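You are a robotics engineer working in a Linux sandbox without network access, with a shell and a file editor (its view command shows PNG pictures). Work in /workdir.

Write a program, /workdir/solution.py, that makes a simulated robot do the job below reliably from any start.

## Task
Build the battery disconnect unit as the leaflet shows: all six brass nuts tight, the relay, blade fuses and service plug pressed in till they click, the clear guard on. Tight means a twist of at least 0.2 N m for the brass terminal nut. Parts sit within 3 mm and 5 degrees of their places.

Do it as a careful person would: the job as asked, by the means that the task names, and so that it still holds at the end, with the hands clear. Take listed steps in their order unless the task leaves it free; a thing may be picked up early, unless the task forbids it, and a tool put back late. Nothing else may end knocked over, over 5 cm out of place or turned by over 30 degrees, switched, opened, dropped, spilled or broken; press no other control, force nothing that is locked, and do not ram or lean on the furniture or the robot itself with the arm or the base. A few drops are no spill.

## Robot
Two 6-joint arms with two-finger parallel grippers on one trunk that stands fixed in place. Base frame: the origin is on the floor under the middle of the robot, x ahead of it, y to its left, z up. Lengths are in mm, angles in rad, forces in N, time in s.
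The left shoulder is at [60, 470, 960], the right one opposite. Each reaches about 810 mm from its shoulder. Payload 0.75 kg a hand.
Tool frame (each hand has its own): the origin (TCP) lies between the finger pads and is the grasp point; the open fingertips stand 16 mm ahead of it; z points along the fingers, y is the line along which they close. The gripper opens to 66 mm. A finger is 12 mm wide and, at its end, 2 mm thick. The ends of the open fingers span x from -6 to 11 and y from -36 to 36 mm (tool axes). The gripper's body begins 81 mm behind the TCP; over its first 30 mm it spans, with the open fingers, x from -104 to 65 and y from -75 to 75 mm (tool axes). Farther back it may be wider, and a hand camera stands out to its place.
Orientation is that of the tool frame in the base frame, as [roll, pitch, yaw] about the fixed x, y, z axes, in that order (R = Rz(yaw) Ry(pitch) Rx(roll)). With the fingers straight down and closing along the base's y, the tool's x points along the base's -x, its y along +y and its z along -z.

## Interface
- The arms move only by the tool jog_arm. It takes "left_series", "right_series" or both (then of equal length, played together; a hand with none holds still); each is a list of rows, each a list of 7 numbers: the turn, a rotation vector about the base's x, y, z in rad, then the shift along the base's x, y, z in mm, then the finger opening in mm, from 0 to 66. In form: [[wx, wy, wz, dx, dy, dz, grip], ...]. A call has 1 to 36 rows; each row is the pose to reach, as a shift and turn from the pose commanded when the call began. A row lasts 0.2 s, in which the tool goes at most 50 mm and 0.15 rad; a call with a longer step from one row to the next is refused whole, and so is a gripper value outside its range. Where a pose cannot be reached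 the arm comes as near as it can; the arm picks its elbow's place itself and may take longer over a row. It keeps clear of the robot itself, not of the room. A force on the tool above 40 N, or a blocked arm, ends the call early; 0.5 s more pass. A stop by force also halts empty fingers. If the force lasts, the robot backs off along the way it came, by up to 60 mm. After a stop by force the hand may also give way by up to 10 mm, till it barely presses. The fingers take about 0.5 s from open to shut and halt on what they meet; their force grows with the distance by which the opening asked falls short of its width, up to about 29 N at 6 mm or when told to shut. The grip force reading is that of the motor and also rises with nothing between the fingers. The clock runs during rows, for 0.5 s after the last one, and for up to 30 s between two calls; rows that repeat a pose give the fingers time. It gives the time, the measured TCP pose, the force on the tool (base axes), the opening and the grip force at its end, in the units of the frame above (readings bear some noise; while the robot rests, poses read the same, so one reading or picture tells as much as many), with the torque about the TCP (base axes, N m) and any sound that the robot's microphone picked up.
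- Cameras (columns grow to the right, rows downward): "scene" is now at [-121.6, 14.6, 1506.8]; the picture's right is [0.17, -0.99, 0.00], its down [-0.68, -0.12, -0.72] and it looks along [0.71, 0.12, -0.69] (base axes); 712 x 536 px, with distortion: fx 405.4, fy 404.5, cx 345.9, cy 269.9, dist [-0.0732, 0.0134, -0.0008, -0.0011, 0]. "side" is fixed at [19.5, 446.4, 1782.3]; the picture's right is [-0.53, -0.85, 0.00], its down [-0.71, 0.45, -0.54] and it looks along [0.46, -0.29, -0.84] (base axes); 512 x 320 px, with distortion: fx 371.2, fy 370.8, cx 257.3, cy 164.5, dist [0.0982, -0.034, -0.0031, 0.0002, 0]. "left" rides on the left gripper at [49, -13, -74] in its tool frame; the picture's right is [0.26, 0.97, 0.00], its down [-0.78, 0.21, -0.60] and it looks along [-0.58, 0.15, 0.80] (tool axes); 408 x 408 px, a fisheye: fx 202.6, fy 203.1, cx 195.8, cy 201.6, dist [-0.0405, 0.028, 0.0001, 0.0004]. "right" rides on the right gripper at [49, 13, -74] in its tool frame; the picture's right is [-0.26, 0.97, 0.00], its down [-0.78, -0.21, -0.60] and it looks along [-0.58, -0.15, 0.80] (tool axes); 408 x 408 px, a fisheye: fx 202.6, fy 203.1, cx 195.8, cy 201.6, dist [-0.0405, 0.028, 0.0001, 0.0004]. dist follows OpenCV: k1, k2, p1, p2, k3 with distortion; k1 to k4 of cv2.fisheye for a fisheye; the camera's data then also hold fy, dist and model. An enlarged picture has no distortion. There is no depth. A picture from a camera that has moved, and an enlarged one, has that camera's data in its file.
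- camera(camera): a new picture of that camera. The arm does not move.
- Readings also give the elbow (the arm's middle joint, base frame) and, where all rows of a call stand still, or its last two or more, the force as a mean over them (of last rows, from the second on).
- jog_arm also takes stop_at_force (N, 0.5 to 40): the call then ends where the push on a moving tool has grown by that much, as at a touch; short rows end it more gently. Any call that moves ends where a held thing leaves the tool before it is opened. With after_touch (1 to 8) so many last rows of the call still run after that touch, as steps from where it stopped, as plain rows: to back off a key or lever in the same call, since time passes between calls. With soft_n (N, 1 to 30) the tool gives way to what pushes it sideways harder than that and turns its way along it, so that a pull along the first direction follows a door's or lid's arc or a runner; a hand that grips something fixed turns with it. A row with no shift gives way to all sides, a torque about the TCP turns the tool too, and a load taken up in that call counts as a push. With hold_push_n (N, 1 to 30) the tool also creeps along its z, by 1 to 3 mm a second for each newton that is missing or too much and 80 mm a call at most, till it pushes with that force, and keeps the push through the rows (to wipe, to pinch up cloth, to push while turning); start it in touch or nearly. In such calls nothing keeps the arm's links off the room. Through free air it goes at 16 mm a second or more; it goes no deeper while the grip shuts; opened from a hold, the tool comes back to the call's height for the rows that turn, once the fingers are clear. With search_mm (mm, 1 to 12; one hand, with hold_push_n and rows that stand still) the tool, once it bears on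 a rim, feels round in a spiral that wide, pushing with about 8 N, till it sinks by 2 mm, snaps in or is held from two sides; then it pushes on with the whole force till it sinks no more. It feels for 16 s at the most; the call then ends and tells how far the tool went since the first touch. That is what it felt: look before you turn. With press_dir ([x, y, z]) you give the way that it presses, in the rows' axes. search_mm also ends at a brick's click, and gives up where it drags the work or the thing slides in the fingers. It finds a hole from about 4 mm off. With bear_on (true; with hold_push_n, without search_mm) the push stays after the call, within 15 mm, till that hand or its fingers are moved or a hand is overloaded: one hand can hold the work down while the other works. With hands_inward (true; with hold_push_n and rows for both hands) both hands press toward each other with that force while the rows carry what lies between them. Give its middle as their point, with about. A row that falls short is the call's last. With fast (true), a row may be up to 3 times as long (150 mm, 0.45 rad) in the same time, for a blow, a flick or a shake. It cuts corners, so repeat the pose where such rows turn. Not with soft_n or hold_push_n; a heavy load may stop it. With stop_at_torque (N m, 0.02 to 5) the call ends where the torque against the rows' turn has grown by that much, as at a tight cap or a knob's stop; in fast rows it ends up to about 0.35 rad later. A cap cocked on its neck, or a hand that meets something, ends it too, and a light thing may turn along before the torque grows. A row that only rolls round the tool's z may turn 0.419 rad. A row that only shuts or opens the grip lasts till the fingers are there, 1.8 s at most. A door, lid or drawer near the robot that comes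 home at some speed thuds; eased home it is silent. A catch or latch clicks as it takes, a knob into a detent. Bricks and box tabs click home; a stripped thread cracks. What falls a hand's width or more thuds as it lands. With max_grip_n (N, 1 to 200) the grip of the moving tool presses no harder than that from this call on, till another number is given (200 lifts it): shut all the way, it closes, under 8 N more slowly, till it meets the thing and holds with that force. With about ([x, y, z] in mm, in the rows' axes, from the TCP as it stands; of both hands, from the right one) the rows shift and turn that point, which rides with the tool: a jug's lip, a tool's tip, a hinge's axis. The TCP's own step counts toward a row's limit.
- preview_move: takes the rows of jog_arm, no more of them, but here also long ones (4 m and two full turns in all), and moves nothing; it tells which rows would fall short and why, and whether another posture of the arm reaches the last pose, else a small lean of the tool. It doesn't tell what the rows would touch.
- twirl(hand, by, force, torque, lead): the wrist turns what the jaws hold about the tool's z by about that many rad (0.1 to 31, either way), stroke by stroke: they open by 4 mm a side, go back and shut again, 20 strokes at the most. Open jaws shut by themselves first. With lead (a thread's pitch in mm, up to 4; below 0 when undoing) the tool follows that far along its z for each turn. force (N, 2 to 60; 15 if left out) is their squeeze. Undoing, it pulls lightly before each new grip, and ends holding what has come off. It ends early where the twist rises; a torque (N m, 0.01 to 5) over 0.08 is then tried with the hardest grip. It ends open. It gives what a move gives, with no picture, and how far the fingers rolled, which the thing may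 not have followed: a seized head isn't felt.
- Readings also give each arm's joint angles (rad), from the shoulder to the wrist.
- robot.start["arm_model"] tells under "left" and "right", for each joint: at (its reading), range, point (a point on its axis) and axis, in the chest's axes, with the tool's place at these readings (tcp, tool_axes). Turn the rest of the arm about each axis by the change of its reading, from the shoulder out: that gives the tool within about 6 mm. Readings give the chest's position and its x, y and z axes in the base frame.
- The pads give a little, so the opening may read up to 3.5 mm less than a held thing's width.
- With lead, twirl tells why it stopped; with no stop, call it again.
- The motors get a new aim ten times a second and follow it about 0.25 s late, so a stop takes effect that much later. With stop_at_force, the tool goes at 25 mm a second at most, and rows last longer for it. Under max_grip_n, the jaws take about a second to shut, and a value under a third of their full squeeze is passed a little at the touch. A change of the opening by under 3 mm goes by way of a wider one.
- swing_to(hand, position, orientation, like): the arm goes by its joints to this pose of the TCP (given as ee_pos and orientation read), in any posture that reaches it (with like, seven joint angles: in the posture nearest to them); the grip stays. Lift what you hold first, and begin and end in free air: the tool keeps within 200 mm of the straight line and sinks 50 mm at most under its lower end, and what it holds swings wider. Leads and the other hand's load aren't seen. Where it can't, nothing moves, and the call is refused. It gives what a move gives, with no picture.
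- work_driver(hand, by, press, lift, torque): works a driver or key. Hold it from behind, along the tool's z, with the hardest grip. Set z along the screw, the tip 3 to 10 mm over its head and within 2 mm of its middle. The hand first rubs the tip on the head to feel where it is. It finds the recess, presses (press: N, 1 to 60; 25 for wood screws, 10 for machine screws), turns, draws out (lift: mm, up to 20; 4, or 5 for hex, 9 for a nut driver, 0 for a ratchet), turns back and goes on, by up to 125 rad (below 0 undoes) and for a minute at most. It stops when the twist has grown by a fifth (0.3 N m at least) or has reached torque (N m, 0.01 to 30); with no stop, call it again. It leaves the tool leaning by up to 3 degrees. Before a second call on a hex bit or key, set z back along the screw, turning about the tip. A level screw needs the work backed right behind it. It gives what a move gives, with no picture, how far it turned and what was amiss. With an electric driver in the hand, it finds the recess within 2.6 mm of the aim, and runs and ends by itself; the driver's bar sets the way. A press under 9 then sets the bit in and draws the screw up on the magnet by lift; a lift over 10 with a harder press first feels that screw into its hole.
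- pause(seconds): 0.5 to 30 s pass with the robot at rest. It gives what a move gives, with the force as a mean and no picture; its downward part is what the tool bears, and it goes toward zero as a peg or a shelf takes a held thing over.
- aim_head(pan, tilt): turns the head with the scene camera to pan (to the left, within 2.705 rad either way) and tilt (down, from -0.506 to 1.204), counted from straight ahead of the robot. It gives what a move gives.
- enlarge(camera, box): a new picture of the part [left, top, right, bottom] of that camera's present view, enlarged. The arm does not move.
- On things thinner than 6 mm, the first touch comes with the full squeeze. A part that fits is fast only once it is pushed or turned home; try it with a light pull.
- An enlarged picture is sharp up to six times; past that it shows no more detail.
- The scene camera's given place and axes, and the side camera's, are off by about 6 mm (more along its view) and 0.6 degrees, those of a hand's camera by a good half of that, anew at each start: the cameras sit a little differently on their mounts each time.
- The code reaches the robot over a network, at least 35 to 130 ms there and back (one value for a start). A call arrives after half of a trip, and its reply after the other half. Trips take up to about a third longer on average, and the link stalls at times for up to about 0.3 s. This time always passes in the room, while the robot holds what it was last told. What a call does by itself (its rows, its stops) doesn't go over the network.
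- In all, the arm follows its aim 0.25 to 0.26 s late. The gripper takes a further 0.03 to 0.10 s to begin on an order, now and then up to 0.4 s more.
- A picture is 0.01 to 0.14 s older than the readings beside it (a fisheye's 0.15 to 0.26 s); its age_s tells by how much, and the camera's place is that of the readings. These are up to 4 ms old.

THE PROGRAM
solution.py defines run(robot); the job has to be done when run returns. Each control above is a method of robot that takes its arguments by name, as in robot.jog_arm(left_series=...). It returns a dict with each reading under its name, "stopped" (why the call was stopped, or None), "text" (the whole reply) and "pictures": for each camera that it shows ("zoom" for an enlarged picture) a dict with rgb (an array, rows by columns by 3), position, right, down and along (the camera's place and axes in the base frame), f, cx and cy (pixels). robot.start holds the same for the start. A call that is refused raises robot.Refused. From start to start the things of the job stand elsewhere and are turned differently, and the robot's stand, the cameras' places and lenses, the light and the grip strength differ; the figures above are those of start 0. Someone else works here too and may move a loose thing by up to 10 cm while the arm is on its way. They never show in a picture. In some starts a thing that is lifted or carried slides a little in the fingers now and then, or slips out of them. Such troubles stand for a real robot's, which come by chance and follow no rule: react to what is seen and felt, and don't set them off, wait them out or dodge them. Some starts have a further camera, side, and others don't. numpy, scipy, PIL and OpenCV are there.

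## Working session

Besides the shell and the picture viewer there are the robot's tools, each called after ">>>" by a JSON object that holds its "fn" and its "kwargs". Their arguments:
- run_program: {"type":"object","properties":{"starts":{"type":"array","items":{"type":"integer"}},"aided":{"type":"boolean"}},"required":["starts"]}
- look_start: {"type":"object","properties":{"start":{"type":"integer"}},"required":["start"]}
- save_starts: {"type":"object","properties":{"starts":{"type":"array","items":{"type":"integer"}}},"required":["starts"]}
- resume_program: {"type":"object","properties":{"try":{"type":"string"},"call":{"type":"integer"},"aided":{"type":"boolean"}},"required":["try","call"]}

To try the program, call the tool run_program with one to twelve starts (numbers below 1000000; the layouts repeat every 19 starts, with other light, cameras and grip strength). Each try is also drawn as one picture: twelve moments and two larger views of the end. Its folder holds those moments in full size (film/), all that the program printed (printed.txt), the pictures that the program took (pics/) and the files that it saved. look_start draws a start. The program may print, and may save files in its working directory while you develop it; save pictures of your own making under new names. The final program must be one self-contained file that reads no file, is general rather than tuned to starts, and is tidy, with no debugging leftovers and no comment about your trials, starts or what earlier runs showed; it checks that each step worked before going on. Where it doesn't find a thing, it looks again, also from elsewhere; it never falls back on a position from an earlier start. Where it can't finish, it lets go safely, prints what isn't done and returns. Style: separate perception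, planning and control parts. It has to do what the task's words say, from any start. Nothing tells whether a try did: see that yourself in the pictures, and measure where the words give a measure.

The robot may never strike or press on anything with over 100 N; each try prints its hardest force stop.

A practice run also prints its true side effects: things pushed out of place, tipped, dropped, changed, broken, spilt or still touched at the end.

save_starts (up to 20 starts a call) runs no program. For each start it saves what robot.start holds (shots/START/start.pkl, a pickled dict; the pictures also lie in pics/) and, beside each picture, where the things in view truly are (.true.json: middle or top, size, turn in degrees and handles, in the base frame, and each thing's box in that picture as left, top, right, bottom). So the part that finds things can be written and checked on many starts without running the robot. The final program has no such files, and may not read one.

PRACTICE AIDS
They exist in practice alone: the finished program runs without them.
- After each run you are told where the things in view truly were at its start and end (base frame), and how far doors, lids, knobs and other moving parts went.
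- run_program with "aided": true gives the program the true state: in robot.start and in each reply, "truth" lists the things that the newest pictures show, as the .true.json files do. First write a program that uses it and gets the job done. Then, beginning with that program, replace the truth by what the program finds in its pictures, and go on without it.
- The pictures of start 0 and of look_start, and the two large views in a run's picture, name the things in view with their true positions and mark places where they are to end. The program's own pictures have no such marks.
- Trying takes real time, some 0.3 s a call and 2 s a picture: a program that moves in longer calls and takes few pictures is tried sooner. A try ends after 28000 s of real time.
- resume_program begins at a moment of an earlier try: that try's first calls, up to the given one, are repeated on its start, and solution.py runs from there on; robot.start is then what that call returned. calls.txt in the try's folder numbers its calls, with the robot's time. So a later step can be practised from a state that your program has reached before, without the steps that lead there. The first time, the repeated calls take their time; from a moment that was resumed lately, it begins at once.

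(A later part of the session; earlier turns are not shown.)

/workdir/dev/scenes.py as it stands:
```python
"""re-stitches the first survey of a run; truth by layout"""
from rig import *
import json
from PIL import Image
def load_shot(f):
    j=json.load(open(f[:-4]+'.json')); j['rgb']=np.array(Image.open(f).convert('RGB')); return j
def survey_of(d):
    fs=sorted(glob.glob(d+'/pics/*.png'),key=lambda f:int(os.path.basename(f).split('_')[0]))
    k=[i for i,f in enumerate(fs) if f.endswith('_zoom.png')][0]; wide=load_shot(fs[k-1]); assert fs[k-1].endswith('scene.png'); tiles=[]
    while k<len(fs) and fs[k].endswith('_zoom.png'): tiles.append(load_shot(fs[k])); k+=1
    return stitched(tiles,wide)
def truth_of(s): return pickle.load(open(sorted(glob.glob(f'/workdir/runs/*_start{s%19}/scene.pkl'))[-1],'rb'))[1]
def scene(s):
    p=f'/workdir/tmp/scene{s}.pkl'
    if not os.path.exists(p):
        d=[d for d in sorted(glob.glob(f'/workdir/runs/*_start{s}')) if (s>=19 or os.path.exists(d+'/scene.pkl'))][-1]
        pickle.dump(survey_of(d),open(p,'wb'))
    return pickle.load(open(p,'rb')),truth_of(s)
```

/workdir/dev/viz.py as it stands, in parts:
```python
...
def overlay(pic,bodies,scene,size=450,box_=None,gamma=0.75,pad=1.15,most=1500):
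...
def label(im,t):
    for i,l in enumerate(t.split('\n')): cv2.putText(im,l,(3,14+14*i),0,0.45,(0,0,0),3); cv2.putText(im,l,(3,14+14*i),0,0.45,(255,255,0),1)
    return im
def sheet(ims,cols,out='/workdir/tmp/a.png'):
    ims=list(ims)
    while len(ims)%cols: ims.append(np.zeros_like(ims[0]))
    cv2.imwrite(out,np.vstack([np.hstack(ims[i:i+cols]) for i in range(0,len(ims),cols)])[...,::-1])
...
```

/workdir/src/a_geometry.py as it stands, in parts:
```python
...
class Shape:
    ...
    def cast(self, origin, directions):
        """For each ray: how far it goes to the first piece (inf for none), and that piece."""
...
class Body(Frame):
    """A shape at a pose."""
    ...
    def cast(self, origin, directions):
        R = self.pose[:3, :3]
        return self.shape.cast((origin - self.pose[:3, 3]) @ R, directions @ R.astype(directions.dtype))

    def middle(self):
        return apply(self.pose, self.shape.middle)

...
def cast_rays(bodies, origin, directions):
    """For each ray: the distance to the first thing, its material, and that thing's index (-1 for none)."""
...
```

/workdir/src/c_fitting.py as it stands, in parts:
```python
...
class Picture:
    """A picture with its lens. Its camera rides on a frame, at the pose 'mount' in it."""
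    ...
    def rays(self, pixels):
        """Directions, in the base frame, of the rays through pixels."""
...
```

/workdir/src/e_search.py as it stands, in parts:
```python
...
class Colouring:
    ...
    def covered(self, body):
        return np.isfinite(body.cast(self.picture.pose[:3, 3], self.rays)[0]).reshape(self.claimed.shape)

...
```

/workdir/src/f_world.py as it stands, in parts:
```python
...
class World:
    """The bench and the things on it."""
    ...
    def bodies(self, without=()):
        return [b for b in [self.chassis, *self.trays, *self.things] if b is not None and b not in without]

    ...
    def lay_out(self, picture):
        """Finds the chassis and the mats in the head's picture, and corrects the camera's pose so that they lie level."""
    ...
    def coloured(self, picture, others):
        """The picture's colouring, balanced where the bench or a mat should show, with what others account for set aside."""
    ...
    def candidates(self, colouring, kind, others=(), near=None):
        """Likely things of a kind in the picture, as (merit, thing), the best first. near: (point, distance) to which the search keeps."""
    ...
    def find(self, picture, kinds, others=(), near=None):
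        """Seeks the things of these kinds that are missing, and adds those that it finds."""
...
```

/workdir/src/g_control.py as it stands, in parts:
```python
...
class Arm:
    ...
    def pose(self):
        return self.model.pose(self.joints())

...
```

```bash
cd /workdir && cat src/i_holds.py
```

```text
from h_sight import *  # build: drop

# ----------------------------------------------------------------------------
# Planning: how each thing can be held, and where it belongs
# ----------------------------------------------------------------------------

PINCH = np.array([3.0, 0.0, 11.0])      # where the pads bear, in the tool frame
HOVER = 42.0                            # a hand comes to a hold, and leaves it, from so far back
LIFT = 30.0                             # a thing is lifted straight up by so much
PITCH = 1.25                            # of the studs' thread
STROKE_STEP = 7.5                       # between the poses of a stroke (degrees)
NUT_OPENING = 34.0                      # how far the fingers open between two strokes

Grip = namedtuple("Grip", "centre axis width cost", defaults=[0.0])
# depth: how far the thing sinks in from where it first meets the chassis; sights: where it does so; entered: the depth that shows it is in.
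Place = namedtuple("Place", "name kind pose depth sights entered clicks", defaults=[2.5, False])
# pick: the tool's pose in the thing's frame as the fingers shut; hold: the same once the thing has turned to the fingers.
Move = namedtuple("Move", "thing arm pick hold width opening goal final")


def around(axis, start, degrees):
    return [rot_exp(axis * a * DEG) @ start for a in degrees]


GRIPS = {
    CONTACTOR: [Grip((0, 0, 38), axis, 41.4, 2 * axis[0] ** 2) for axis in around(UP, Y_AXIS, (0, -18, 18, -34, 34))]
    + [Grip((0, 0, z), axis, 41.4, cost) for axis in around(UP, Y_AXIS, range(0, 180, 15)) for z, cost in ((24, 2.0), (14, 4.0))],
    SENSOR: [Grip((0, 0, 2), Y_AXIS, 29.8), Grip((0, 0, 8), X_AXIS, 39.4, 0.8), Grip((0, 0, 0), UP, 22, 0.5)],
    MAIN_FUSE: [Grip((0, 0, 0), axis, 25.8) for axis in around(X_AXIS, Y_AXIS, range(0, 180, 12))] + [Grip((0, 0, z), X_AXIS, 51.6, 2.0) for z in (-11, 11)],
    NUT: [Grip((0, 0, 11.5), axis, 26.8) for axis in around(UP, X_AXIS, range(15, 180, 30))] + [Grip((0, 0, 8), UP, 16, 3.0)],
    BARRIER: [Grip((x, 0, 55), Y_AXIS, 3, abs(x) / 12) for x in (0, -20, 20, -35, 35)],
    RELAY: [Grip((0, 0, 27), axis, 27.7) for axis in (X_AXIS, Y_AXIS)],
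    RESISTOR: [Grip((0, 0, 11), Y_AXIS, 13.7), Grip((0, 0, 11), X_AXIS, 47.8, 0.3), Grip((0, 0, 8.7), UP, 17.4, 0.5)],
    **{kind: [Grip((x, 0, 26), Y_AXIS, 28.7, abs(x) / 8) for x in (0, -2.4, 2.4, -4.4, 4.4)] + [Grip((0, 0, 27), X_AXIS, 7.2, 0.2)]
       + [Grip((x, y, 16.9), UP, 33.8, 3.0 + abs(y) / 4) for x in (-3.6, 3.6) for y in (0, -7, 7)]
       + [Grip((x, 0, z), Y_AXIS, 28.7, 4.0) for x in (-4.4, 4.4) for z in (14, 33)] for kind in BLADE_FUSES},
    GUARD: [Grip((x, 0, 86), Y_AXIS, 16, abs(x) / 20) for x in (0, -14, 14)],
    PLUG: [Grip((0, 0, 48), X_AXIS, 13.8), Grip((0, 0, 48), Y_AXIS, 39.5), Grip((0, 0, 28), Y_AXIS, 47.6, 0.6), Grip((0, 0, 29), X_AXIS, 23.7, 0.3)],
}

UPRIGHT, ON_FACE, ON_SIDE = [np.eye(3)], [rot_y(a * DEG) for a in (90, -90)], [rot_x(a * DEG) for a in (90, -90)]
RESTS = {
    CONTACTOR: UPRIGHT, SENSOR: UPRIGHT + ON_SIDE, NUT: UPRIGHT + ON_SIDE, BARRIER: [], RELAY: ON_FACE + ON_SIDE, RESISTOR: UPRIGHT + ON_SIDE,
    MAIN_FUSE: [rot_x(a * DEG) for a in range(0, 360, 60)], PLUG: UPRIGHT + ON_FACE, GUARD: UPRIGHT, **{kind: ON_FACE for kind in BLADE_FUSES},
}

BAR_ENDS = np.array([(-47.5, 0, 0), (47.5, 0, 0)])
BARS = [Place("back contactor", CONTACTOR, shift(47.5, POST_Y[1], FLOOR), 15.2, BAR_ENDS + 45 * UP),
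        Place("front contactor", CONTACTOR, shift(47.5, POST_Y[0], FLOOR), 15.2, BAR_ENDS + 45 * UP),
        Place("main fuse", MAIN_FUSE, shift(-47.5, POST_Y[1], 64.5), 12.2, BAR_ENDS),
        Place("current sensor", SENSOR, shift(-47.5, POST_Y[0], 68.3), 12.2, BAR_ENDS - 4 * UP)]
NUTS = [Place(f"{row} {column} nut", NUT, shift(x, y, top - 8.9), 9.8, [6 * UP], 1.3)
        for row, y in zip(("back", "front"), POST_Y[::-1]) for column, x, top in zip(("left", "middle", "right"), POST_X, STUD_TOP)]
PLATE = Place("barrier plate", BARRIER, shift(0, 36, FLOOR), 25.6, [(-108, 0, 0), (108, 0, 0)])
SMALL_PARTS = [Place("relay", RELAY, shift(-26, SOCKET_Y, 20.7), 10.8, [4 * UP], clicks=True),
               Place("resistor", RESISTOR, shift(-92.1, SOCKET_Y, FLOOR), 10.4, [(-30, 0, 0), (30, 0, 0)])]
SMALL_PARTS += [Place(kind.name, kind, shift(x, SOCKET_Y, 19.5), 12, [4 * UP], clicks=True) for kind, x in zip(BLADE_FUSES, FUSE_X.values())]
COVER = Place("guard", GUARD, shift(0, 36, FLOOR), 9.8, [(x, y, 10) for x in (-127, 127) for y in (-67, 67)])
SERVICE = Place("service plug", PLUG, shift(108, SOCKET_Y, 19.5), 16, [6 * UP], clicks=True)
PLACES = [*BARS, *NUTS, PLATE, *SMALL_PARTS, COVER, SERVICE]

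PALM_POINTS = {side: shape.skin(12.0) for side, shape in PALM_SHAPES.items()}
FINGER_POINTS = FINGER_SHAPES[1].skin(5.0)
FINGER_MARGINS = (16 - FINGER_POINTS[:, 2]) / 45


def spread(poses, points):
    """The points as each of the poses carries them."""
    return np.asarray(points, np.float32) @ poses[..., :3, :3].swapaxes(-1, -2).astype(np.float32) + poses[..., None, :3, 3].astype(np.float32)


def finger_frames(tools, openings):
    """The frames in which FINGER_POINTS give the two fingers of each tool."""
    frames = np.array([tools, tools * (1, -1, 1, 1)])
    frames[..., 3] += frames[..., 1] * np.asarray(openings)[..., None] / 2
    return frames


def backed(tools, by=HOVER):
    """Poses of the tool, drawn back along its fingers."""
    return tools @ shift(z=-by)


def clear_of(shape, tools, openings):
    """For each pose of the tool in a shape's frame: whether the hand keeps out of the shape."""
    parts = [*spread(finger_frames(tools, openings), FINGER_POINTS), *(spread(tools, points) for points in PALM_POINTS.values())]
    return np.array([shape.gap(points, 1.0).min() > 0 for points in np.concatenate(parts, 1)], bool)


def askew(tools, yaw, lean):
    """Poses of the tool, turned about their pinch: about the upright, and so that one finger goes lower than the other."""
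    axes, result = unit(np.cross(tools[:, :3, 1], UP)), tools.copy()
    result[:, :3, :3] = rot_z(yaw * DEG) @ Rotation.from_rotvec(axes * lean * DEG).as_matrix() @ tools[:, :3, :3]
    result[:, :3, 3] += (tools - result)[:, :3, :3] @ PINCH + 0.1 * abs(lean) * UP
    return result


class Holds:
    """The ways to hold a kind of thing: poses of the tool in the thing's frame, with the width between the fingers and a cost."""

    def __init__(self, kind):
        holds = []
        for grip in GRIPS[kind]:
            start = -UP if abs(grip.axis[2]) < 1e-6 else X_AXIS
            for z, y in itertools.product(around(grip.axis, start, np.arange(0, 360, 7.5)), (grip.axis, -grip.axis)):
                R = np.c_[np.cross(y, z), y, z]
                holds.append((make_pose(R, grip.centre - R @ PINCH), grip.width, grip.cost))
        poses, widths, costs = (np.array(column) for column in zip(*holds))
        clear = clear_of(kind.shape, poses, widths + 2)
        self.poses, self.widths, self.costs = poses[clear], widths[clear], costs[clear]


def from_above(tools):
    """Which poses of the tool point downward enough, with the fingers side by side."""
    return (tools[..., 2, 2] < -math.cos(56 * DEG)) & (np.abs(tools[..., 2, 1]) < math.sin(33 * DEG))


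def slant_cost(tools):
    return (np.arccos(np.clip(-tools[..., 2, 2], -1, 1)) / (42 * DEG)) ** 2 + (tools[..., 2, 1] / 0.33) ** 2


def posture_cost(arm, tools, lift=LIFT):
    """How awkward it is for the arm to hold its tool at these poses; inf where it can't, or can't lift it from there."""
    q = arm.model.solve(tools)
    slack = np.minimum(joint_slack(q), joint_slack(arm.model.solve(shift(z=lift) @ tools)))
    cost = slant_cost(tools) + 1.2 * np.exp(-np.abs(slack) / 0.05) + (np.maximum(0, BENT + 0.25 - q[..., 2]) / 0.3) ** 2
    return np.where(slack > 0.012, cost, np.inf)


class Relief:
    """The height of what stands on the bench, in cells of 1 mm, and the same grown sideways: it tells how far points keep from it."""

    CORNER, SIZE = np.array([150, -780], np.float32), (720, 1560)
    RADII = (0, 1, 2, 3, 5, 8, 14, 24, 40)

    def __init__(self, bodies, bench_z):
        height = np.full(self.SIZE[::-1], bench_z, np.float32)
        pieces = [apply(body.pose, piece.points) for body in bodies for piece in body.shape.pieces if piece.face is None]
        for points in sorted(pieces, key=lambda points: points[:, 2].max()):
            outline = cv2.convexHull(np.round(16 * (points[:, :2] - self.CORNER)).astype(np.int32))
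            cv2.fillConvexPoly(height, outline, points[:, 2].max(), shift=4)
        self.grown = {0: height}
        for radius in range(1, self.RADII[-1] + 1):
            height = cv2.dilate(height, cv2.getStructuringElement(cv2.MORPH_CROSS if radius % 2 else cv2.MORPH_RECT, (3, 3)))
            if radius in self.RADII:
                self.grown[radius] = height

    def cells(self, points):
        x, y = (np.clip(points[..., k] - self.CORNER[k] + 0.5, 0, self.SIZE[k] - 1).astype(np.int32) for k in (0, 1))
        return y * self.SIZE[0] + x

    def gap(self, poses, points, limit, margins=0.0):
        """For each pose: the least gap, less its margin, of the points that it carries; up to limit, and below 0 for a touch."""
        least = []
        for some in np.array_split(poses.reshape(-1, 4, 4), poses.size // 8000 + 1):
            carried = spread(some, points)
            cells, z = self.cells(carried).ravel(), carried[..., 2].ravel()
            gaps, near = np.full(len(z), -np.inf, np.float32), slice(None)
            for radius in self.RADII[min(np.searchsorted(self.RADII, limit + np.max(margins)), len(self.RADII) - 1)::-1]:
                gaps[near] = np.maximum(gaps[near], np.minimum(radius, z[near] - self.grown[radius].ravel()[cells[near]]))
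                near = np.arange(len(z))[near][gaps[near] < radius]
            least.append((gaps.reshape(len(some), len(points)) - margins).min(1, initial=limit))
        return np.concatenate(least).reshape(poses.shape[:-2])

    def palm_gap(self, arm, tools, limit):
        return self.gap(tools, PALM_POINTS[arm.side], limit, 4.0)

    def finger_gap(self, tools, openings, limit):
        return self.gap(finger_frames(tools, openings), FINGER_POINTS, limit, FINGER_MARGINS).min(0)

    def hand_gap(self, arm, tools, openings, limit):
        return np.minimum(self.palm_gap(arm, tools, limit), self.finger_gap(tools, openings, limit))

    def access(self, arm, tools, widths, plays):
        """What it costs to bring open fingers to these poses, inf where there is no room, and how wide they then open."""
        tools = shift(z=1.2) @ tools
        palm = np.minimum(self.palm_gap(arm, tools, 3.0), self.palm_gap(arm, backed(tools), 3.0))
        costs, openings = [], np.array([np.minimum(WIDEST, widths + 2 * play) for play in plays])
        shut = self.finger_gap(tools, widths + 3, 0.0) > -1.0
        for play, opening in zip(plays, openings):
            gap = np.minimum(palm, self.finger_gap(tools, opening, 3.0))
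            costs.append(np.where(shut & (gap > 0.4), 0.3 * (3 - gap) + 0.1 * (plays[0] - play), np.inf))
        return np.min(costs, 0), np.choose(np.argmin(costs, 0), openings)

    def room(self, points):
        """How far points lie from any thing or step of the ground."""
        level = self.grown[0]
        free = (self.grown[1] < level + 1) & (level < level.min() + MAT + 1)
        return cv2.distanceTransform(free.astype(np.uint8), cv2.DIST_L2, 3).ravel()[self.cells(points)]
```

```bash
cd /workdir && cat src/i_planning.py; cat tmp/t35.py
```

```text
from i_holds import *  # build: drop
from scipy.optimize import linear_sum_assignment  # build: import

# ----------------------------------------------------------------------------
# Planning: moves, regrasps and ways that keep clear of everything
# ----------------------------------------------------------------------------

# For each arm and hold: what it costs, how wide the fingers open for it, and the tool's pose.
Ways = namedtuple("Ways", "costs openings tools")
NO_PLAN = np.inf, None


def lies_in(thing, zone):
    return zone.shape.gap(apply(thing.pose, thing.shape.skin(5.0)), 1).min() < 0


class Planner:
    REGRASP = 3.0       # the cost of setting a thing down and taking it anew
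    DEAR = 14.0         # a plan that costs more is worth a wider search

    def __init__(self, world, arms):
        self.world, self.arms = world, arms
        self.holds = functools.cache(Holds)

    def relief(self, without=(), more=()):
        return Relief(self.world.bodies(without) + self.world.furniture + list(more), self.world.bench_z)

    def _ways(self, kind, tools, relief, plays, lift=LIFT):
        """The ways to bring a hand to these poses, one for each of a kind's holds. plays: how far off the fingers may stand."""
        holds, ways = self.holds(kind), Ways(*np.full((2, len(self.arms), len(tools)), np.inf), np.array([tools] * len(self.arms)))
        for arm, costs, openings in zip(self.arms, ways.costs, ways.openings):
            usable = from_above(tools)
            costs[usable] = posture_cost(arm, tools[usable], lift) + holds.costs[usable] / 2
            usable = np.isfinite(costs)
            extra, openings[usable] = relief.access(arm, tools[usable], holds.widths[usable], plays)
            costs[usable] += extra
        return ways

    def _starts(self, thing, relief, shunned, skewed):
        """The ways to take the thing where it lies, also askew if so told; those like a shunned move cost more."""
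        holds = self.holds(thing.kind)
        best = self._ways(thing.kind, thing.pose @ holds.poses, relief, (6.0, 3.0))
        yaws = (0,) if thing.kind.level else (0, -15, 15, -30, 30)
        for yaw, lean in list(itertools.product(yaws, (0, -10, 10, -20, 20)))[1:] if skewed else ():
            ways = self._ways(thing.kind, askew(thing.pose @ holds.poses, yaw, lean), relief, (9.0, 6.0))
            ways.costs[:] += 1 + math.hypot(yaw, lean) / 10
            better = ways.costs < best.costs
            better[better] = clear_of(thing.shape, inverse(thing.pose) @ ways.tools[better], ways.openings[better] - 3)
            for old, new in zip(best, ways):
                old[better] = new[better]
        for move in (move for move in shunned if move.thing is thing):
            a = self.arms.index(move.arm)
            best.costs[a, np.einsum("ij,hij->h", (thing.pose @ move.pick)[:3, :3], best.tools[a, :, :3, :3]) > 2.85] += 4
        return best

    def ends(self, place, chassis, relief):
        """For each arm and hold: what it costs to put a thing into its place with the chassis at this pose, and by which of its turns."""
        goals = np.array([chassis @ place.pose @ make_pose(turn) for turn in place.kind.turns])
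        costs = np.array([self._ways(place.kind, T @ self.holds(place.kind).poses, relief, (3.0,), place.depth + 15).costs for T in goals])
        return 1.3 * costs.min(0), goals[costs.argmin(0)]

    def _at_rest(self, kind, R):
        """For each arm and hold: about what it costs on the bare bench, when a thing lies turned by R."""
        holds, costs = self.holds(kind), np.full((len(self.arms), len(self.holds(kind).poses)), np.inf)
        tools = shift(500, 0, self.world.bench_z) @ self._lying(kind, R) @ holds.poses
        usable, bare = from_above(tools), Relief([], self.world.bench_z)
        for arm, row in zip(self.arms, costs):
            row[usable] = holds.costs[usable] / 2 + bare.access(arm, tools[usable], holds.widths[usable], (4.5,))[0]
        return costs, slant_cost(tools)

    def _with_regrasp(self, kind, ends):
        """The costs of ends, where the same arm may set the thing down once more on the way."""
        options = [ends]
        for R in RESTS[kind]:
            there = sum(self._at_rest(kind, R))
            options.append(there + (there + ends).min(1, keepdims=True) + self.REGRASP + 1)
        return np.min(options, 0)

    def _move(self, thing, starts, way, goal, final):
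        holds, (a, h) = self.holds(thing.kind), np.unravel_index(way, starts.costs.shape)
        return Move(thing, self.arms[a], inverse(thing.pose) @ starts.tools[a, h], holds.poses[h], holds.widths[h], starts.openings[a, h], goal, final)

    def _chain(self, thing, place, shunned, ignored=()):
        """The cost of the cheapest chain of moves that takes the thing to its place, and the first of them."""
        relief = self.relief([thing, *ignored])
        ends, goals = self.ends(place, self.world.chassis.pose, relief)
        for skewed in (False, True):
            starts = self._starts(thing, relief, shunned, skewed)
            direct = starts.costs + ends
            best = direct.min(), self._move(thing, starts, direct.argmin(), goals.reshape(-1, 4, 4)[direct.argmin()], True)
            for regrasps in (1, 2):
                if best[0] > regrasps * (self.REGRASP + 2):
                    onward = ends if regrasps == 1 else self._with_regrasp(thing.kind, ends)
                    cost, move = self._to_rest(thing, starts, onward, bound=best[0] - self.REGRASP)
                    best = (cost + self.REGRASP, move) if move else best
            if best[0] < self.DEAR:
                break
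        return best if best[0] < np.inf else NO_PLAN

    def next_move(self, thing, place, shunned=()):
        """The next move toward having the thing in its place, which may be to take another one out of the way; or None."""
        cost, move = self._chain(thing, place, shunned)
        self.cost = cost  # build: drop
        if cost > self.DEAR:
            centres = np.array([thing.middle(), apply(self.world.chassis.pose @ place.pose, thing.shape.middle)])
            apart = {other: np.linalg.norm(centres - other.middle(), axis=1).min() for other in self.world.things if other is not thing and not other.place}
            near = sorted((other for other in apart if apart[other] < 170 + other.shape.radius), key=apart.get)
            for count in range(1, len(near) + 1):
                if self._chain(thing, place, shunned, near[:count])[0] < cost - 2 * self.REGRASP:
                    zones = [Body(Shape([drum(x, y, span(self.world.bench_z, 2 * FLOOR), 320, "clear")]), np.eye(4)) for x, y, _ in centres]
                    return self.aside(near[count - 1], zones, shunned) or move
        return move or self.aside(thing, (), shunned)

    def aside(self, thing, keep_off, shunned, onward=None):
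        """A move that sets the thing down somewhere else with room, or None."""
        relief, best = self.relief([thing]), NO_PLAN
        for skewed in (False, True):
            if best[0] > self.DEAR:
                best = self._to_rest(thing, self._starts(thing, relief, shunned, skewed), onward, keep_off)
        return best[1]

    def _to_rest(self, thing, starts, onward, keep_off=(), bound=np.inf):
        """The cost of the cheapest move, under bound, that sets the thing down, and that move. onward: what it then costs to go on with each arm and hold."""
        relief, best = self.relief([thing] * (onward is not None), keep_off), NO_PLAN
        for rank, R in enumerate(self._faces(thing)):
            cost, way, rest = self._by_rest(thing, R, relief, starts.costs + 0.5 * (rank > 0), onward, min(bound, best[0]))
            if rest is not None:
                best = cost, self._move(thing, starts, way, rest, False)
        return best

    def putting_costs(self, arm, poses, anyhow=False):
        """What it costs the arm to put what it holds, as it holds it, at each of these poses; anyhow: only how far it is from being able to."""
        tools = poses @ inverse(arm.held.grasp)
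        gaps = self.relief([arm.held.thing]).hand_gap(arm, shift(z=2) @ tools, arm.width() + 7, 1.0)
        if anyhow:
            return -np.minimum(joint_slack(arm.model.solve(tools)), 0.3) - gaps / 20
        return posture_cost(arm, tools, 20) + np.where(gaps > -2, 1 - gaps, np.inf)

    def put_away(self, arm, keep_off=()):
        """A pose in which the arm can set down what it holds, or None."""
        thing, best = arm.held.thing, NO_PLAN
        for R in self._faces(thing):
            poses, costs = self._rests(thing, R, self.relief([thing], keep_off), [[arm]])
            costs += self.putting_costs(arm, poses)
            if costs.min(initial=np.inf) < best[0]:
                best = costs.min(), poses[costs.argmin()]
        return best[1]

    def off_the_ground(self, thing, tool, opening):
        """The tool's pose at a thing, raised a little if the fingertips would else touch something."""
        poses = np.array([shift(z=z) @ tool for z in np.arange(0, 3.1, 0.5)])
        gaps = self.relief([thing]).finger_gap(poses, opening, 0.7)
        return poses[np.argmax(gaps > gaps.max() - 0.05)]

    def allotment(self, chassis):
        """Which loose thing goes to which empty place, by the places' names, so that the ways are short."""
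        filled, result = [thing.place.name for thing in self.world.things if thing.place], {}
        for kind in PARTS:
            places = [place for place in PLACES if place.kind is kind and place.name not in filled]
            things = [thing for thing in self.world.of_kind(kind) if not thing.place]
            places = places[:len(things)]
            far = np.array([norm(thing.middle() - (chassis @ place.pose)[:3, 3]) for place in places for thing in things])
            result.update({places[p].name: things[t] for p, t in zip(*linear_sum_assignment(far.reshape(len(places), len(things)) ** 2))})
        return result

    @staticmethod
    def _faces(thing):
        """The ways in which the thing can lie, the nearest to its present one first."""
        faces = sorted(RESTS[thing.kind], key=lambda R: -R[2] @ thing.pose[2, :3])
        return faces if not faces or faces[0][2] @ thing.pose[2, :3] > 0.8 else [levelled(thing.pose[:3, :3])] + faces

    @staticmethod
    def _lying(kind, R):
        """The pose in which a thing turned by R rests on the origin."""
        return make_pose(R, -np.r_[(R @ kind.shape.middle)[:2], (kind.shape.hull @ R[2]).min()])

    def _rests(self, thing, R, relief, reachers, most=900):
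        """Poses in which the thing, turned by R and any yaw, would lie level and clear, and their costs. reachers: lists of arms, of which one each should be near."""
        spots = apply(self.world.bench, np.stack(np.meshgrid(np.arange(-540, 541, 20.0), np.arange(-180, 201, 20.0), [0.0]), -1).reshape(-1, 3))
        spots[:, 2], room = self.world.ground(spots), relief.room(spots)
        costs = np.maximum(0, 50 - room) / 30 + np.linalg.norm(spots - thing.middle(), axis=1) / 600 + 0.5 * ~self.world.on_bench(spots, 50)
        far = sum(np.maximum(0, np.min([np.linalg.norm((spots - arm.chain.shoulder)[:, :2], axis=1) for arm in arms], 0) - 500) for arms in reachers)
        chosen = np.array([k for k in np.argsort(costs + far / 60) if room[k] > 18], int)
        turned = np.array([self._lying(thing.kind, rot_z(a * DEG) @ R) for a in range(0, 360, 15)])
        outline = spread(turned, thing.shape.skin(max(6.0, thing.shape.radius / 10)))
        feet = outline[:, outline[0, :, 2] < MAT + 3]
        poses, pose_costs = [], []
        for k in chosen:
            clear = (relief.grown[8].ravel()[relief.cells(outline + spots[k])] < spots[k, 2] + np.maximum(1, outline[..., 2] - 8)).all(1)
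            borne = (relief.grown[0].ravel()[relief.cells(1.15 * feet + spots[k])] > spots[k, 2] - 1) & self.world.on_bench(feet + spots[k], 12)
            poses += list(shift(*spots[k]) @ turned[clear & borne.all(1)])
            pose_costs += [costs[k]] * (len(poses) - len(pose_costs))
            if len(poses) > most:
                break
        return np.array(poses).reshape(-1, 4, 4), np.array(pose_costs)

    def _by_rest(self, thing, R, relief, first, last, bound):
        """The cheapest rest, under bound, at which a hold of those in first gives way to one in last: its cost, that first hold, and its pose."""
        kind, holds, best = thing.kind, self.holds(thing.kind), (bound, None, None)
        (plain, slant), stages = self._at_rest(kind, R), []
        for ways in (first,) if last is None else (first, last):
            options = []
            for arm, costs in zip(self.arms, ways + plain):
                order = [h for h in np.argsort(costs + slant)[:70] if costs[h] + slant[h] < bound]
                options += [(arm, holds.poses[order], costs[order])] if order else []
            if not options:
                return best
            stages.append(options)
        poses, costs = self._rests(thing, R, relief, [[arm for arm, _, _ in options] for options in stages])
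        hopes = costs + sum(np.min([(posture_cost(arm, poses[:, None] @ grasps) + own).min(1) for arm, grasps, own in options], 0) for options in stages)
        for k in np.argsort(hopes)[:30]:
            if hopes[k] < best[0] - 0.15:
                there = self._ways(kind, poses[k] @ holds.poses, relief, (4.5,)).costs
                cost = costs[k] + (first + there).min() + (0 if last is None else (last + there).min())
                if cost < best[0]:
                    best = cost, (first + there).argmin(), poses[k]
        return best

    def chassis_goal(self):
        """Where the arms reach all of the chassis: drawn up to the bench's front edge."""
        corners = apply(inverse(self.world.bench), self.world.chassis.corners())
        return shift(*self.world.bench[:3, 1] * (BENCH_Y[0] - corners[:, 1].min())) @ self.world.chassis.pose

    def foreseen(self, chassis, places):
        """The relief of the bare bench with the chassis at this pose and these places filled."""
        bodies = [Body(CHASSIS.shape, chassis)] + [Body(place.kind.shape, chassis @ place.pose) for place in places]
        return Relief(bodies + self.world.trays + self.world.furniture, self.world.bench_z)

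    def staging_move(self, thing, ends, lane, shunned=()):
        """Before the chassis fills the lane, the one place that both arms reach well: a move that takes the thing
        out of the lane, or over to the arm that has to fit it. None if there is no need or no way."""
        onward = self._with_regrasp(thing.kind, ends)
        if lies_in(thing, lane):
            return self.aside(thing, [lane], shunned, onward) or self.aside(thing, [lane], shunned)
        near, fitting = self._starts(thing, self.relief([thing]), (), False).costs.min(1), ends.min(1)
        near = near if near.min() < np.inf else np.array([norm(thing.middle() - arm.chain.shoulder) / 10 for arm in self.arms])
        if (near + fitting).min() > near.min() + fitting.min() + 4.5:
            onward[fitting.argmax()] = np.inf
            return self.aside(thing, (), shunned, onward)
        return None

    def lane(self, goal):
        """The room that the chassis needs on its way to goal."""
        corners = np.vstack([apply(T, CHASSIS.shape.hull * (1.06, 1.06, 1)) for T in (self.world.chassis.pose, goal)])
        outline = cv2.boxPoints(cv2.minAreaRect(corners[:, :2].astype(np.float32)))
        return Body(Shape([Piece([(*xy, self.world.bench_z + z) for xy in outline for z in (-5, FLOOR)], "clear")]), np.eye(4))

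    def tow_holds(self, goal):
        """Poses in which the two hands hold a post each, well apart, and can draw the chassis to goal."""
        chassis, options = self.world.chassis, []
        others = [piece for piece in chassis.shape.pieces if piece.points[:, 2].max() < 45 and piece.points[:, 2].min() < FLOOR + 1]
        turns = np.array([rot_z(yaw * DEG) @ rot_y(tilt * DEG) @ rot_x(math.pi) for yaw in range(0, 360, 10) for tilt in range(-45, 46, 5)])
        posts = [Body(Shape([drum(x, y, (FLOOR, STUD_TOP[0]), 24.3, "white")]), chassis.pose) for x in POST_X for y in POST_Y]
        for post in posts:
            relief, centre = self.relief([chassis], [Body(Shape(others), chassis.pose)] + [p for p in posts if p is not post]), post.middle()
            tools = np.array([make_pose(R, centre - 3 * UP - R @ PINCH) for R in turns])
            row = []
            for arm in self.arms:
                costs = posture_cost(arm, tools) + posture_cost(arm, goal @ inverse(chassis.pose) @ tools)
                costs += (np.maximum(0, 1.6 - arm.model.solve(tools)[:, 2]) / 0.25) ** 2 + np.where(relief.hand_gap(arm, tools, 36, 3.0) > 2, 0, np.inf)
                row.append((costs.min(), tools[costs.argmin()], centre))
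            options.append(row)
        pairs = [(left[0] + right[0] + max(0, 180 - (left[2] - right[2])[1]) / 30, left[1], right[1])
                 for (left, _), (_, right) in itertools.permutations(options, 2) if (left[2] - right[2])[1] > 55]
        cost, *tools = min(pairs, key=lambda pair: pair[0])
        if cost == np.inf:
            raise Trouble("the hands can't get hold of the chassis")
        return tools

    def strokes(self, nut, centre):
        """The best way to turn a nut whose place is at this point: the arm, and the tool's poses through a stroke, about the point."""
        relief, best, yaws = self.relief([nut]), (np.inf, None, None), np.array([make_pose(rot_z(a * DEG)) for a in np.arange(0, -720, -STROKE_STEP)])
        for arm, tilt in itertools.product(self.arms, np.array([0, 10, -10, 17, -17, 24, -24, 31, -31, 38, -38, 45, -45]) * DEG):
            R = rot_y(tilt) @ rot_x(math.pi)
            poses = yaws @ make_pose(R, (0, 0, 12) - R @ PINCH)
            q, high = (arm.model.solve(shift(*centre + z * UP) @ poses) for z in (0, 12))
            usable = (np.minimum(joint_slack(q), joint_slack(high)) > 0.03) & (high[:, 2] > 0.8)
            usable[1:] &= np.abs(np.diff(q[:, 5])) < 1
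            usable[usable] = relief.hand_gap(arm, shift(*centre) @ poses[usable] @ shift(PINCH[0] * (tilt == 0)), NUT_OPENING, 3.0) > 0.4
            for first, last in np.flatnonzero(np.diff(np.r_[False, usable, False])).reshape(-1, 2):
                cost = (10 / max(last - first - 1, 0.1) + (0.4 if tilt == 0 else 1)) * (1 + tilt ** 2)
                if last - first > 2 and cost < best[0]:
                    best = cost, arm, poses[first:last]
        if best[1] is None:
            raise Trouble("no arm has room to turn the nut")
        return best[1:]

    @staticmethod
    def lifted(arm, q, height, drawn_in=0):
        """A posture like q with the tool at least so high, and drawn in toward the shoulder by so much, or as the arm's length needs."""
        T = arm.model.pose(q)
        inward = unit((arm.chain.shoulder - T[:3, 3]) * (1, 1, 0))
        for pull in range(drawn_in, 200, 10):
            result = arm.model.solve(shift(*pull * inward + max(0, height - T[2, 3]) * UP) @ T)
            if joint_slack(result) > min(0.02, joint_slack(q) - 0.01) and result[2] > BENT and abs(result[5] - q[5]) < 1:
                return result
        return q

    def route(self, arm, goal, opening, held=None):
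        """Joint waypoints from where the arm is to the posture goal, as low as is clear."""
        start, relief, best = arm.joints(), self.relief(held[:1] if held else ()), (-np.inf, None)
        lowest = max(arm.model.pose(q)[2, 3] for q in (start, goal))
        for rise, pull in [(None, 0)] + sorted(itertools.product((0, 30, 60, 100, 150, 210), (0, 60, 120)), key=sum):
            ups = [self.lifted(arm, q, lowest + rise, by) for q, by in ((start, 0), (start, pull), (goal, pull), (goal, 0)) if rise is not None]
            samples, way = [start], [0.0]
            for corner in ups + [goal]:
                step = arm.chain.jacobian((samples[-1] + corner) / 2) @ (corner - samples[-1])
                length = norm(step[:3]) + 100 * norm(step[3:])
                count = math.ceil(length / 10)
                samples += list(np.linspace(samples[-1], corner, count + 1)[1:])
                way += list(np.linspace(way[-1], way[-1] + length, count + 1)[1:])
            tools, way = np.array([arm.model.pose(q) for q in samples]), np.array(way)
            gaps = relief.hand_gap(arm, tools, opening, 14.0)
            if held:
                gaps = np.minimum(gaps, relief.gap(tools @ held[1], held[0].shape.skin(6.0), 14.0))
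            spare = (gaps - np.minimum(12.0, np.minimum(gaps[0] - 3 + way / 12, gaps[-1] - 3 + (way[-1] - way) / 12))).min()
            best = max(best, (spare, samples[1:] or [goal]), key=lambda option: option[0])
            if spare >= 0:
                break
        if best[0] < -9:
            raise Trouble(f"no clear way for the {arm.side} arm")
        return best[1]

    def lookouts(self, arm, target, count=60):
        """Postures, well clear of everything, from which the hand's camera sees a point."""
        random, tools = np.random.default_rng(0), []
        for _ in range(3000):
            point = target + (random.uniform(-220, 20), -arm.chain.sign * random.uniform(-60, 260), random.uniform(100, 150))
            heading = math.atan2(*(point - arm.chain.shoulder)[1::-1]) + random.uniform(-0.9, 0.9)
            T = make_pose(tool_axes(random.uniform(0, 0.9), heading, random.uniform(-math.pi, math.pi)), point)
            tools += [T] * bool(unit(apply(inverse(T @ arm.model.mount()), target))[2] > 0.85)
        tools = np.array(tools)
        q = arm.model.solve(tools)
        return list(q[(joint_slack(q) > 0.08) & (q[:, 2] > BENT - 0.1) & (self.relief().hand_gap(arm, tools, WIDEST, 36.0) > 30)][:count])
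from scenes import *
NAME={'contactor':CONTACTOR,'main fuse':MAIN_FUSE,'current sensor':SENSOR,'barrier plate':BARRIER,'precharge resistor':RESISTOR,'clear touch guard':GUARD,'brass terminal nut':NUT,'precharge relay':RELAY,'yellow blade fuse':BLADE_FUSES[0]}
KINDS={k.name:k for k in PARTS}
for s in map(int,sys.argv[1:]):
    z,th=scene(s); pic=Picture(z); w=World(); t=time.process_time()
    C=[]; cand=w.candidates
    def spy(*a,**k):
        r=cand(*a,**k); C.extend(r); return r
    w.lay_out(pic); w.candidates=spy; w.find(pic,PARTS)
    c=[t for t in th if 'chassis' in t['name']][0]; A=make_pose(rot_z(c['yaw']*DEG),[*c['centre'][:2],740])@inverse(w.chassis.pose)
    d=pickle.load(open(f'tmp/ref/det{s%19}.pkl','rb')); B=make_pose(rot_z(c['yaw']*DEG),[*c['centre'][:2],740])@inverse(d['chassis'])
    T=[(NAME[x['name']],np.array(x['centre'],float),x['tilt']) for x in th if x['name'] in NAME]
    T+=[(KINDS[k],apply(B@P,KINDS[k].shape.middle),tilt_of(P)/DEG) for k,P in d['things'] if KINDS[k] in (PLUG,*BLADE_FUSES[1:])]
    bad=[]
    for kind,p,tilt in T:
        e=[(norm(apply(A,b.middle())-p),tilt_of(b.pose)/DEG) for b in w.of_kind(kind)]; e=min(e) if e else (999,0)
        if e[0]>(17 if kind is SENSOR else 8) or (abs(e[1]-tilt)>10 and kind is not MAIN_FUSE): bad.append(f"{kind.name}@{p[:2].round()} t{tilt:.0f} d{e[0]:.0f} t{e[1]:.0f}")
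    print(s,round(time.process_time()-t),'missing',[k.name for k in PARTS if len(w.of_kind(k))<k.count],bad,flush=True)
    S=[(t.kind.name,m,*t.debug[:2],min([norm(apply(A,t.middle())-p) for k,p,_ in T if k is t.kind] or [999]),t in w.things,apply(A,t.middle())) for m,t in C]
    ims=[label(overlay(pic,[b],w.bodies(),200),f'{s} {b.kind.name[:9]} {b.round}\nq {b.debug[0]:.2f} m {b.debug[1]:.2f} t {tilt_of(b.pose)/DEG:.0f}') for b in sorted(w.things,key=lambda b:PARTS.index(b.kind))]
    pickle.dump(dict(stats=S,ims=ims,things=[(b.kind.name,b.pose) for b in sorted(w.things,key=lambda b:PARTS.index(b.kind))],head=pic.frame.pose,chassis=w.chassis.pose,trays=[t.pose for t in w.trays],bench=w.bench,bench_z=w.bench_z),open(f'tmp/det{s}.pkl','wb'))
```

```bash
cd /workdir && cat src/d_models.py
```

```text
from a_geometry import *  # build: drop

# ----------------------------------------------------------------------------
# The things of the job, as the leaflet shows them
# ----------------------------------------------------------------------------
# The chassis' frame: x to the right, y to the back, z up from the bench.

FLOOR = 16.0                        # the top of the chassis' plate
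POST_X, POST_Y = (-95.0, 0.0, 95.0), (0.0, 72.0)
POST_TOP, STUD_TOP = (62.2, 59.2, 59.2), (75.2, 75.2, 72.2)
BAR = 3.0                           # the thickness of a terminal bar
SOCKET_Y = -75.0
FUSE_X = {"yellow": 14.0, "green": 40.0, "blue": 66.0}
MAT = 8.0                           # the thickness of a kit's mat


def chassis_pieces():
    pieces = [box(span(0, 256.5), span(0, 209.5), (-3.8, 11), "steel"), box(span(0, 267.6), span(0, 217.6), (11, FLOOR), "black", 1.5)]
    pieces += [box(span(0, 267.6), y, (13, 25.8), "black", 1.5) for y in ((-37, -32), (103.8, 108.8))]
    pieces += [box(span(x, 5), (-37, 108.8), (13, 25.8), "black", 1.5) for x in (-131.3, 131.3)]
    for y, colour in zip(POST_Y, ("white", "red")):
        for x, top, stud in zip(POST_X, POST_TOP, STUD_TOP):
            pieces += [drum(x, y, (FLOOR, 25.9), 24.3, colour), drum(x, y, (25.9, 31.3), 24.3, colour, 19.5),
                       drum(x, y, (31.3, top - 13.7), 19.5, colour), drum(x, y, (top - 13.7, top - 7.2), 19.5, colour, 24.3),
                       drum(x, y, (top - 7.2, top), 24.3, colour), disc(x, y, top, 17.7, "brass"),
                       drum(x, y, (top, stud), 6.8, "steel", sides=16)]
    pieces += [box(span(x, 15.4), span(36, 13.4), (FLOOR, 41.6), "slate") for x in (-112.1, 112.1)]
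    pieces += [box(span(-26, 29.5), span(SOCKET_Y, 29.5), (FLOOR, 31.5), "slate"), patch(span(-26, 7.2), span(SOCKET_Y, 19.1), 31.5, "hole")]
    for colour, x in FUSE_X.items():
        pieces += [box(span(x, 13.7), span(SOCKET_Y, 32.5), (FLOOR, 31.5), "slate"), patch(span(x, 4.1), span(SOCKET_Y, 23.2), 31.5, "hole"),
                   patch(span(x, 14), span(-99, 10), FLOOR, colour)]
    pieces += [box(span(108, 27.9), span(SOCKET_Y, 51.9), (FLOOR, 35.5), "orange"), patch(span(108, 11), span(SOCKET_Y, 37), 35.5, "hole")]
    return pieces + [drum(x, SOCKET_Y, (FLOOR, 26.4), 2.6, "steel", sides=8) for x in (-122.1, -62.1)]


def left_tray_pieces():
    holders = [box(span(x, 23.4), span(y, 9.6), (MAT, 23.2), "black") for x in (-80, 80) for y in (-26.3, -12.7)]
    return [box(span(0, 278.5), span(0, 329.5), (-3, MAT), "mat", 2.0)] + holders


def right_tray_pieces():
    pieces = [box(span(0, 279), span(0, 330.3), (-3, MAT), "mat", 2.6)]
    for x in (-104, -32, 32, 104):
        pieces += [box(span(x, 7.6), span(40.7, 29.4), (MAT, 22.3), "black")]
        pieces += [box(span(x, 7.6), span(y, 4.6), (22.3, 25.3), "black") for y in (28.3, 53.1)]
    pieces += [box(span(0, 33.8), span(-34.7, 33.8), (MAT, 21.6), "black"), box(span(80, 29.7), span(-34.7, 55.7), (MAT, 26.7), "black")]
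    return pieces + [box(span(x, 17.8), span(-109.7, 35.7), (MAT, 21.6), "black") for x in (-70, 0, 70)]


def drilled_bar(length, width, z, material, pitch=95.0, bore=9.5):
    holes = [disc(x, 0, level, bore, "hole", facing) for x in span(0, pitch) for level, facing in zip(z, (-1, 1))]
    return [box(span(0, length), span(0, width), z, material)] + holes


def contactor_pieces():
    return [drum(0, 0, (0, 36.2), 41.3, "black"), drum(0, 0, (36.2, 50), 41.5, "cream")] + drilled_bar(118.7, 19.5, (44, 47), "copper")


def sensor_pieces():
    pieces = [box(span(0, 39.4), span(0, 29.8), span(0, 22), "blue", 2.0), patch(span(0, 16.1), span(0, 10.4), 11, "black")]
    return pieces + drilled_bar(118.7, 19.7, span(-3.8, BAR), "copper")


def main_fuse_pieces():
    rings = (((-5.4, 5.4), 25.8, "red"), ((-25.8, -17.3), 26.1, "steel"), ((-17.3, -5.4), 25.6, "white"),
             ((5.4, 17.3), 25.6, "white"), ((17.3, 25.8), 26.1, "steel"))
    return [drum(0, 0, *r).moved(rot_y(math.pi / 2)) for r in rings] + drilled_bar(118.6, 19.7, span(0, BAR), "steel")


def nut_pieces():
    return [drum(0, 0, (5, 16), 27.7, "brass", sides=12), drum(0, 0, (0, 5), 17, "steel"), disc(0, 0, 16, 8.6, "hole"), disc(0, 0, 0, 8.6, "hole", -1)]


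def resistor_pieces():
    return [box(span(0, 47.8), span(0, 13.7), (2, 17.4), "brass")] + drilled_bar(72, 17.9, (0, 2), "brass", 60.0, 5.8)


def blades(thickness, inner, outer, length, material):
    return [box(span(0, thickness), y, (0, length), material) for y in ((-outer, -inner), (inner, outer))]


def relay_pieces():
    pieces = [box(span(0, 27.7), span(0, 27.7), (10.8, 37), "white", 2.2), patch(span(0, 18), span(0, 18), 37, "black")]
    return pieces + blades(6, 1.5, 8.7, 10.8, "steel")


def blade_fuse_pieces(colour):
    pieces = [box(span(0, 7.2), span(0, 28.7), (11.8, 30.2), colour), box(span(0, 8.2), span(0, 28.8), (30.2, 33.8), colour)]
    return pieces + blades(2.6, 2.9, 10.8, 11.8, "steel")


def plug_pieces():
    pieces = [box(span(0, 23.7), span(0, 47.6), (15.8, 35.8), "orange", 3.2), box(span(0, 13.8), span(0, 39.5), (32.8, 55.8), "orange", 3.2)]
    slots = [Piece([(x, y, z) for y, z in ((-11.7, 43), (11.7, 43), (11.7, 49), (-11.7, 49))], "black", face=(np.sign(x), 0, 0)) for x in span(0, 13.8)]
    return pieces + slots + blades(9.8, 4.3, 17.9, 15.8, "copper")


def barrier_pieces():
    return [box(span(0, 223.7), span(0, 3), (0, 64), "cream")]


def guard_top_pieces():
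    signs = [Piece([(s * 58.1, s * 14.9, 73.9), (s * 92, s * 14.9, 73.9), (s * 75, -s * 14.9, 73.9)], "yellow", face=UP) for s in (-1, 1)]
    return signs + [box(span(0, 69.6), span(0, 16), (73.6, 94), "orange", 3.0)]


def guard_pieces():
    pieces = guard_top_pieces() + [box(span(0, 254), span(0, 134), (71, 73.8), "clear", edges=False)]
    for z, material, thickness in (((11.5, 16.6), "orange", 0.2), ((67.6, 72.6), "orange", 0.2), ((0, 71), "clear", 3.0)):
        for s in (-1, 1):
            pieces += [box(span(0, 254.9), sorted((s * 67.5, s * (67.5 - thickness))), z, material, edges=material != "clear"),
                       box(sorted((s * 127.45, s * (127.45 - thickness))), span(0, 135), z, material, edges=material != "clear")]
    return pieces


def finger_pieces(side):
    """A finger of the shut hand, in the tool frame. The inner faces meet at the tips and part toward the palm."""
    sections = ((16, -2.5, 8.5, 0, 1.5), (-40, -23, 23, 6.3, 27), (-53, -27, 31, 7.8, 28), (-60, -25, 31, 8, 28), (-74, -18, 23, 8, 28))
    return [Piece([(x, side * y, z) for z, x0, x1, y0, y1 in pair for x in (x0, x1) for y in (y0, y1)], "finger", edges=False)
            for pair in zip(sections, sections[1:])]


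def palm_pieces(side):
    """The rest of the hand: the rail, the wrist, the big camera on its bracket and the small camera."""
    rail = [(s * x, t * y, z) for x, y in ((34, 36), (20, 76)) for s in (-1, 1) for t in (-1, 1) for z in (-98, -76)]
    boxes = (((-34, 34), (-32, 32), (-235, -98)), ((-104, -30), (-23, 23), (-130, -81)), ((32, 66), span(13 if side == "right" else -13, 26), (-98, -66)))
    return [Piece(rail, "finger", edges=False)] + [box(*b, material, edges=False) for b, material in zip(boxes, ("finger", "finger", "clear"))]


FINGER_SHAPES = {side: Shape(finger_pieces(side)) for side in (-1, 1)}
PALM_SHAPES = {side: Shape(palm_pieces(side)) for side in ("left", "right")}
FOREARM_SHAPE = Shape([box((-35, 35), (-45, 45), (-320, 30), "finger", edges=False)])
UPPER_ARM_SHAPE = Shape([box((-35, 35), (-45, 45), (0, 320), "finger", edges=False), box((0, 95), (-45, 45), (265, 335), "finger", edges=False)])


def hand_bodies(side, T, opening):
    return [Body(PALM_SHAPES[side], T)] + [Body(shape, T @ shift(y=s * opening / 2)) for s, shape in FINGER_SHAPES.items()]


HALF_TURN = rot_z(math.pi)
X_AXIS, Y_AXIS = np.eye(3)[:2]


class Kind:
    """A kind of thing.

    marks: the materials by which it is sought, each with the radius in which it shows.
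    turns: the rotations that leave it as it is.  level: it only ever stands upright.
    plain: the pieces that show their colours plainly, if not all do.
    """

    def __init__(self, name, pieces, marks=(), count=1, turns=(HALF_TURN,), level=False, plain=None, weight=0.2):
        self.name, self.shape, self.marks, self.count, self.level = name, Shape(pieces), marks, count, level
        self.weight = weight
        self.plain = Shape(plain) if plain else self.shape
        self.turns = np.array([np.eye(3), *turns])

    def look_alikes(self, T):
        """Other poses in which its main piece has the same outline."""
        low, high = self.shape.low[0], self.shape.high[0]
        flips = [rot_x(math.pi), rot_y(math.pi)] + [rot_z(math.pi / len(self.turns))] * int(abs((high - low) @ (1, -1, 0)) < 1)
        known, poses = list(self.turns), []
        for R in flips:
            if not self.level and min(norm(R - turn) for turn in known) > 0.1:
                known += list(R @ self.turns)
                poses.append(T @ turned_about(np.eye(4), R, (low + high) / 2))
        return poses

    def nearest(self, T, S):
        """Of the poses that are the same as T by its symmetry, the one nearest to S."""
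        return T @ make_pose(self.turns[np.einsum("ij,sij->s", S[:3, :3], T[:3, :3] @ self.turns).argmax()])

    def off(self, T, S):
        """How far two of its poses are apart (mm and rad), allowing for its symmetry."""
        return norm(apply(T, self.shape.middle) - apply(S, self.shape.middle)), norm(difference(self.nearest(T, S), S)[3:])


CHASSIS = Kind("chassis", chassis_pieces(), (("orange", 12), ("red", 90)), turns=(), level=True)
TRAYS = (Kind("left mat", left_tray_pieces()), Kind("right mat", right_tray_pieces()))
CONTACTOR = Kind("contactor", contactor_pieces(), (("cream", 10), ("copper", 30), ("black", 25)), count=2, weight=2.8)
SENSOR = Kind("current sensor", sensor_pieces(), (("blue", 10), ("copper", 30)))
MAIN_FUSE = Kind("main fuse", main_fuse_pieces(), (("red", 6), ("white", 12)), turns=(HALF_TURN, rot_x(math.pi), rot_y(math.pi)))
NUT = Kind("nut", nut_pieces(), (("brass", 7),), count=6, turns=[rot_z(k * 30 * DEG) for k in range(1, 12)])
BARRIER = Kind("barrier plate", barrier_pieces(), (("cream", 22),), level=True)
RELAY = Kind("relay", relay_pieces(), (("white", 10), ("black", 14)))
RESISTOR = Kind("resistor", resistor_pieces(), (("brass", 10),))
BLADE_FUSES = [Kind(colour + " blade fuse", blade_fuse_pieces(colour), ((colour, 7),)) for colour in FUSE_X]
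GUARD = Kind("guard", guard_pieces(), (("orange", 12), ("yellow", 70)), level=True, plain=guard_top_pieces(), weight=2.5)
PLUG = Kind("service plug", plug_pieces(), (("orange", 12),))
PARTS = [CONTACTOR, SENSOR, MAIN_FUSE, NUT, BARRIER, RELAY, RESISTOR, *BLADE_FUSES, GUARD, PLUG]


class Thing(Body):
    def __init__(self, kind, pose):
        super().__init__(kind.shape, pose)
        self.kind = kind
        self.place = None       # its place on the chassis, once it is there
```

```bash
cd /workdir && cat > tmp/t40.py <<'E'
from scenes import *
for s in map(int,sys.argv[1:]):
    z,th=scene(s); pic=Picture(z); w=World(); w.lay_out(pic)
    kinds=[k for k in PARTS if k is not RELAY]
    w.find(pic,kinds)
    known=w.bodies(); col=w.coloured(pic,known)
    ims=[]
    for m,t in w.candidates(col,RELAY,known)[:4]:
        cov=col.covered(Body(t.kind.plain,t.pose))
        eye=pic.pose[:3,3]; rays=col.rays[cov.ravel()]
        far=Body(t.kind.plain,t.pose).cast(eye,rays)[0]; ofar=cast_rays(known,eye,rays)[0]
        vis=far<ofar+2
        print(s,'m %.2f q %.2f e %.2f'%(m,*t.debug[:2]),t.middle(),'claimed %.2f vis %.2f claimed|vis %.2f'%(col.claimed[cov].mean(),vis.mean(),col.claimed[cov][vis].mean()))
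        ims.append(label(overlay(pic,[t],known,300),'%d m %.2f'%(s,m)))
    sheet(ims,4,f'tmp/r{s}.png')
E
(./py tmp/t40.py 8 & ./py tmp/t40.py 9; wait); ./py -c "
import cv2,numpy as np
a=[cv2.imread(f'tmp/r{s}.png') for s in (8,9)]
w=max(x.shape[1] for x in a)
cv2.imwrite('tmp/a.png',np.vstack([np.pad(x,((0,0),(0,w-x.shape[1]),(0,0))) for x in a]))"
```

```text
8 m 0.31 q 0.66 e 0.47 [ 512.13 -333.42  767.64] claimed 0.42 vis 1.00 claimed|vis 0.42
8 m 0.10 q 0.38 e 0.74 [915.93 267.09 761.62] claimed 0.01 vis 0.98 claimed|vis 0.00
8 m 0.07 q 0.26 e 0.27 [452.75 644.05 757.89] claimed 0.00 vis 1.00 claimed|vis 0.00
8 m 0.06 q 0.10 e 0.58 [ 667.26 -559.31  758.34] claimed 0.00 vis 1.00 claimed|vis 0.00
9 m 0.16 q 0.23 e 0.68 [680.99 177.74 774.18] claimed 0.00 vis 1.00 claimed|vis 0.00
9 m 0.10 q 0.24 e 0.82 [690.26  84.72 767.05] claimed 0.00 vis 1.00 claimed|vis 0.00
9 m 0.09 q 0.30 e 0.31 [682.04 -90.97 768.3 ] claimed 0.12 vis 0.87 claimed|vis 0.00
9 m 0.06 q 0.09 e 0.65 [ 599.68 -580.69  764.63] claimed 0.00 vis 1.00 claimed|vis 0.00
```

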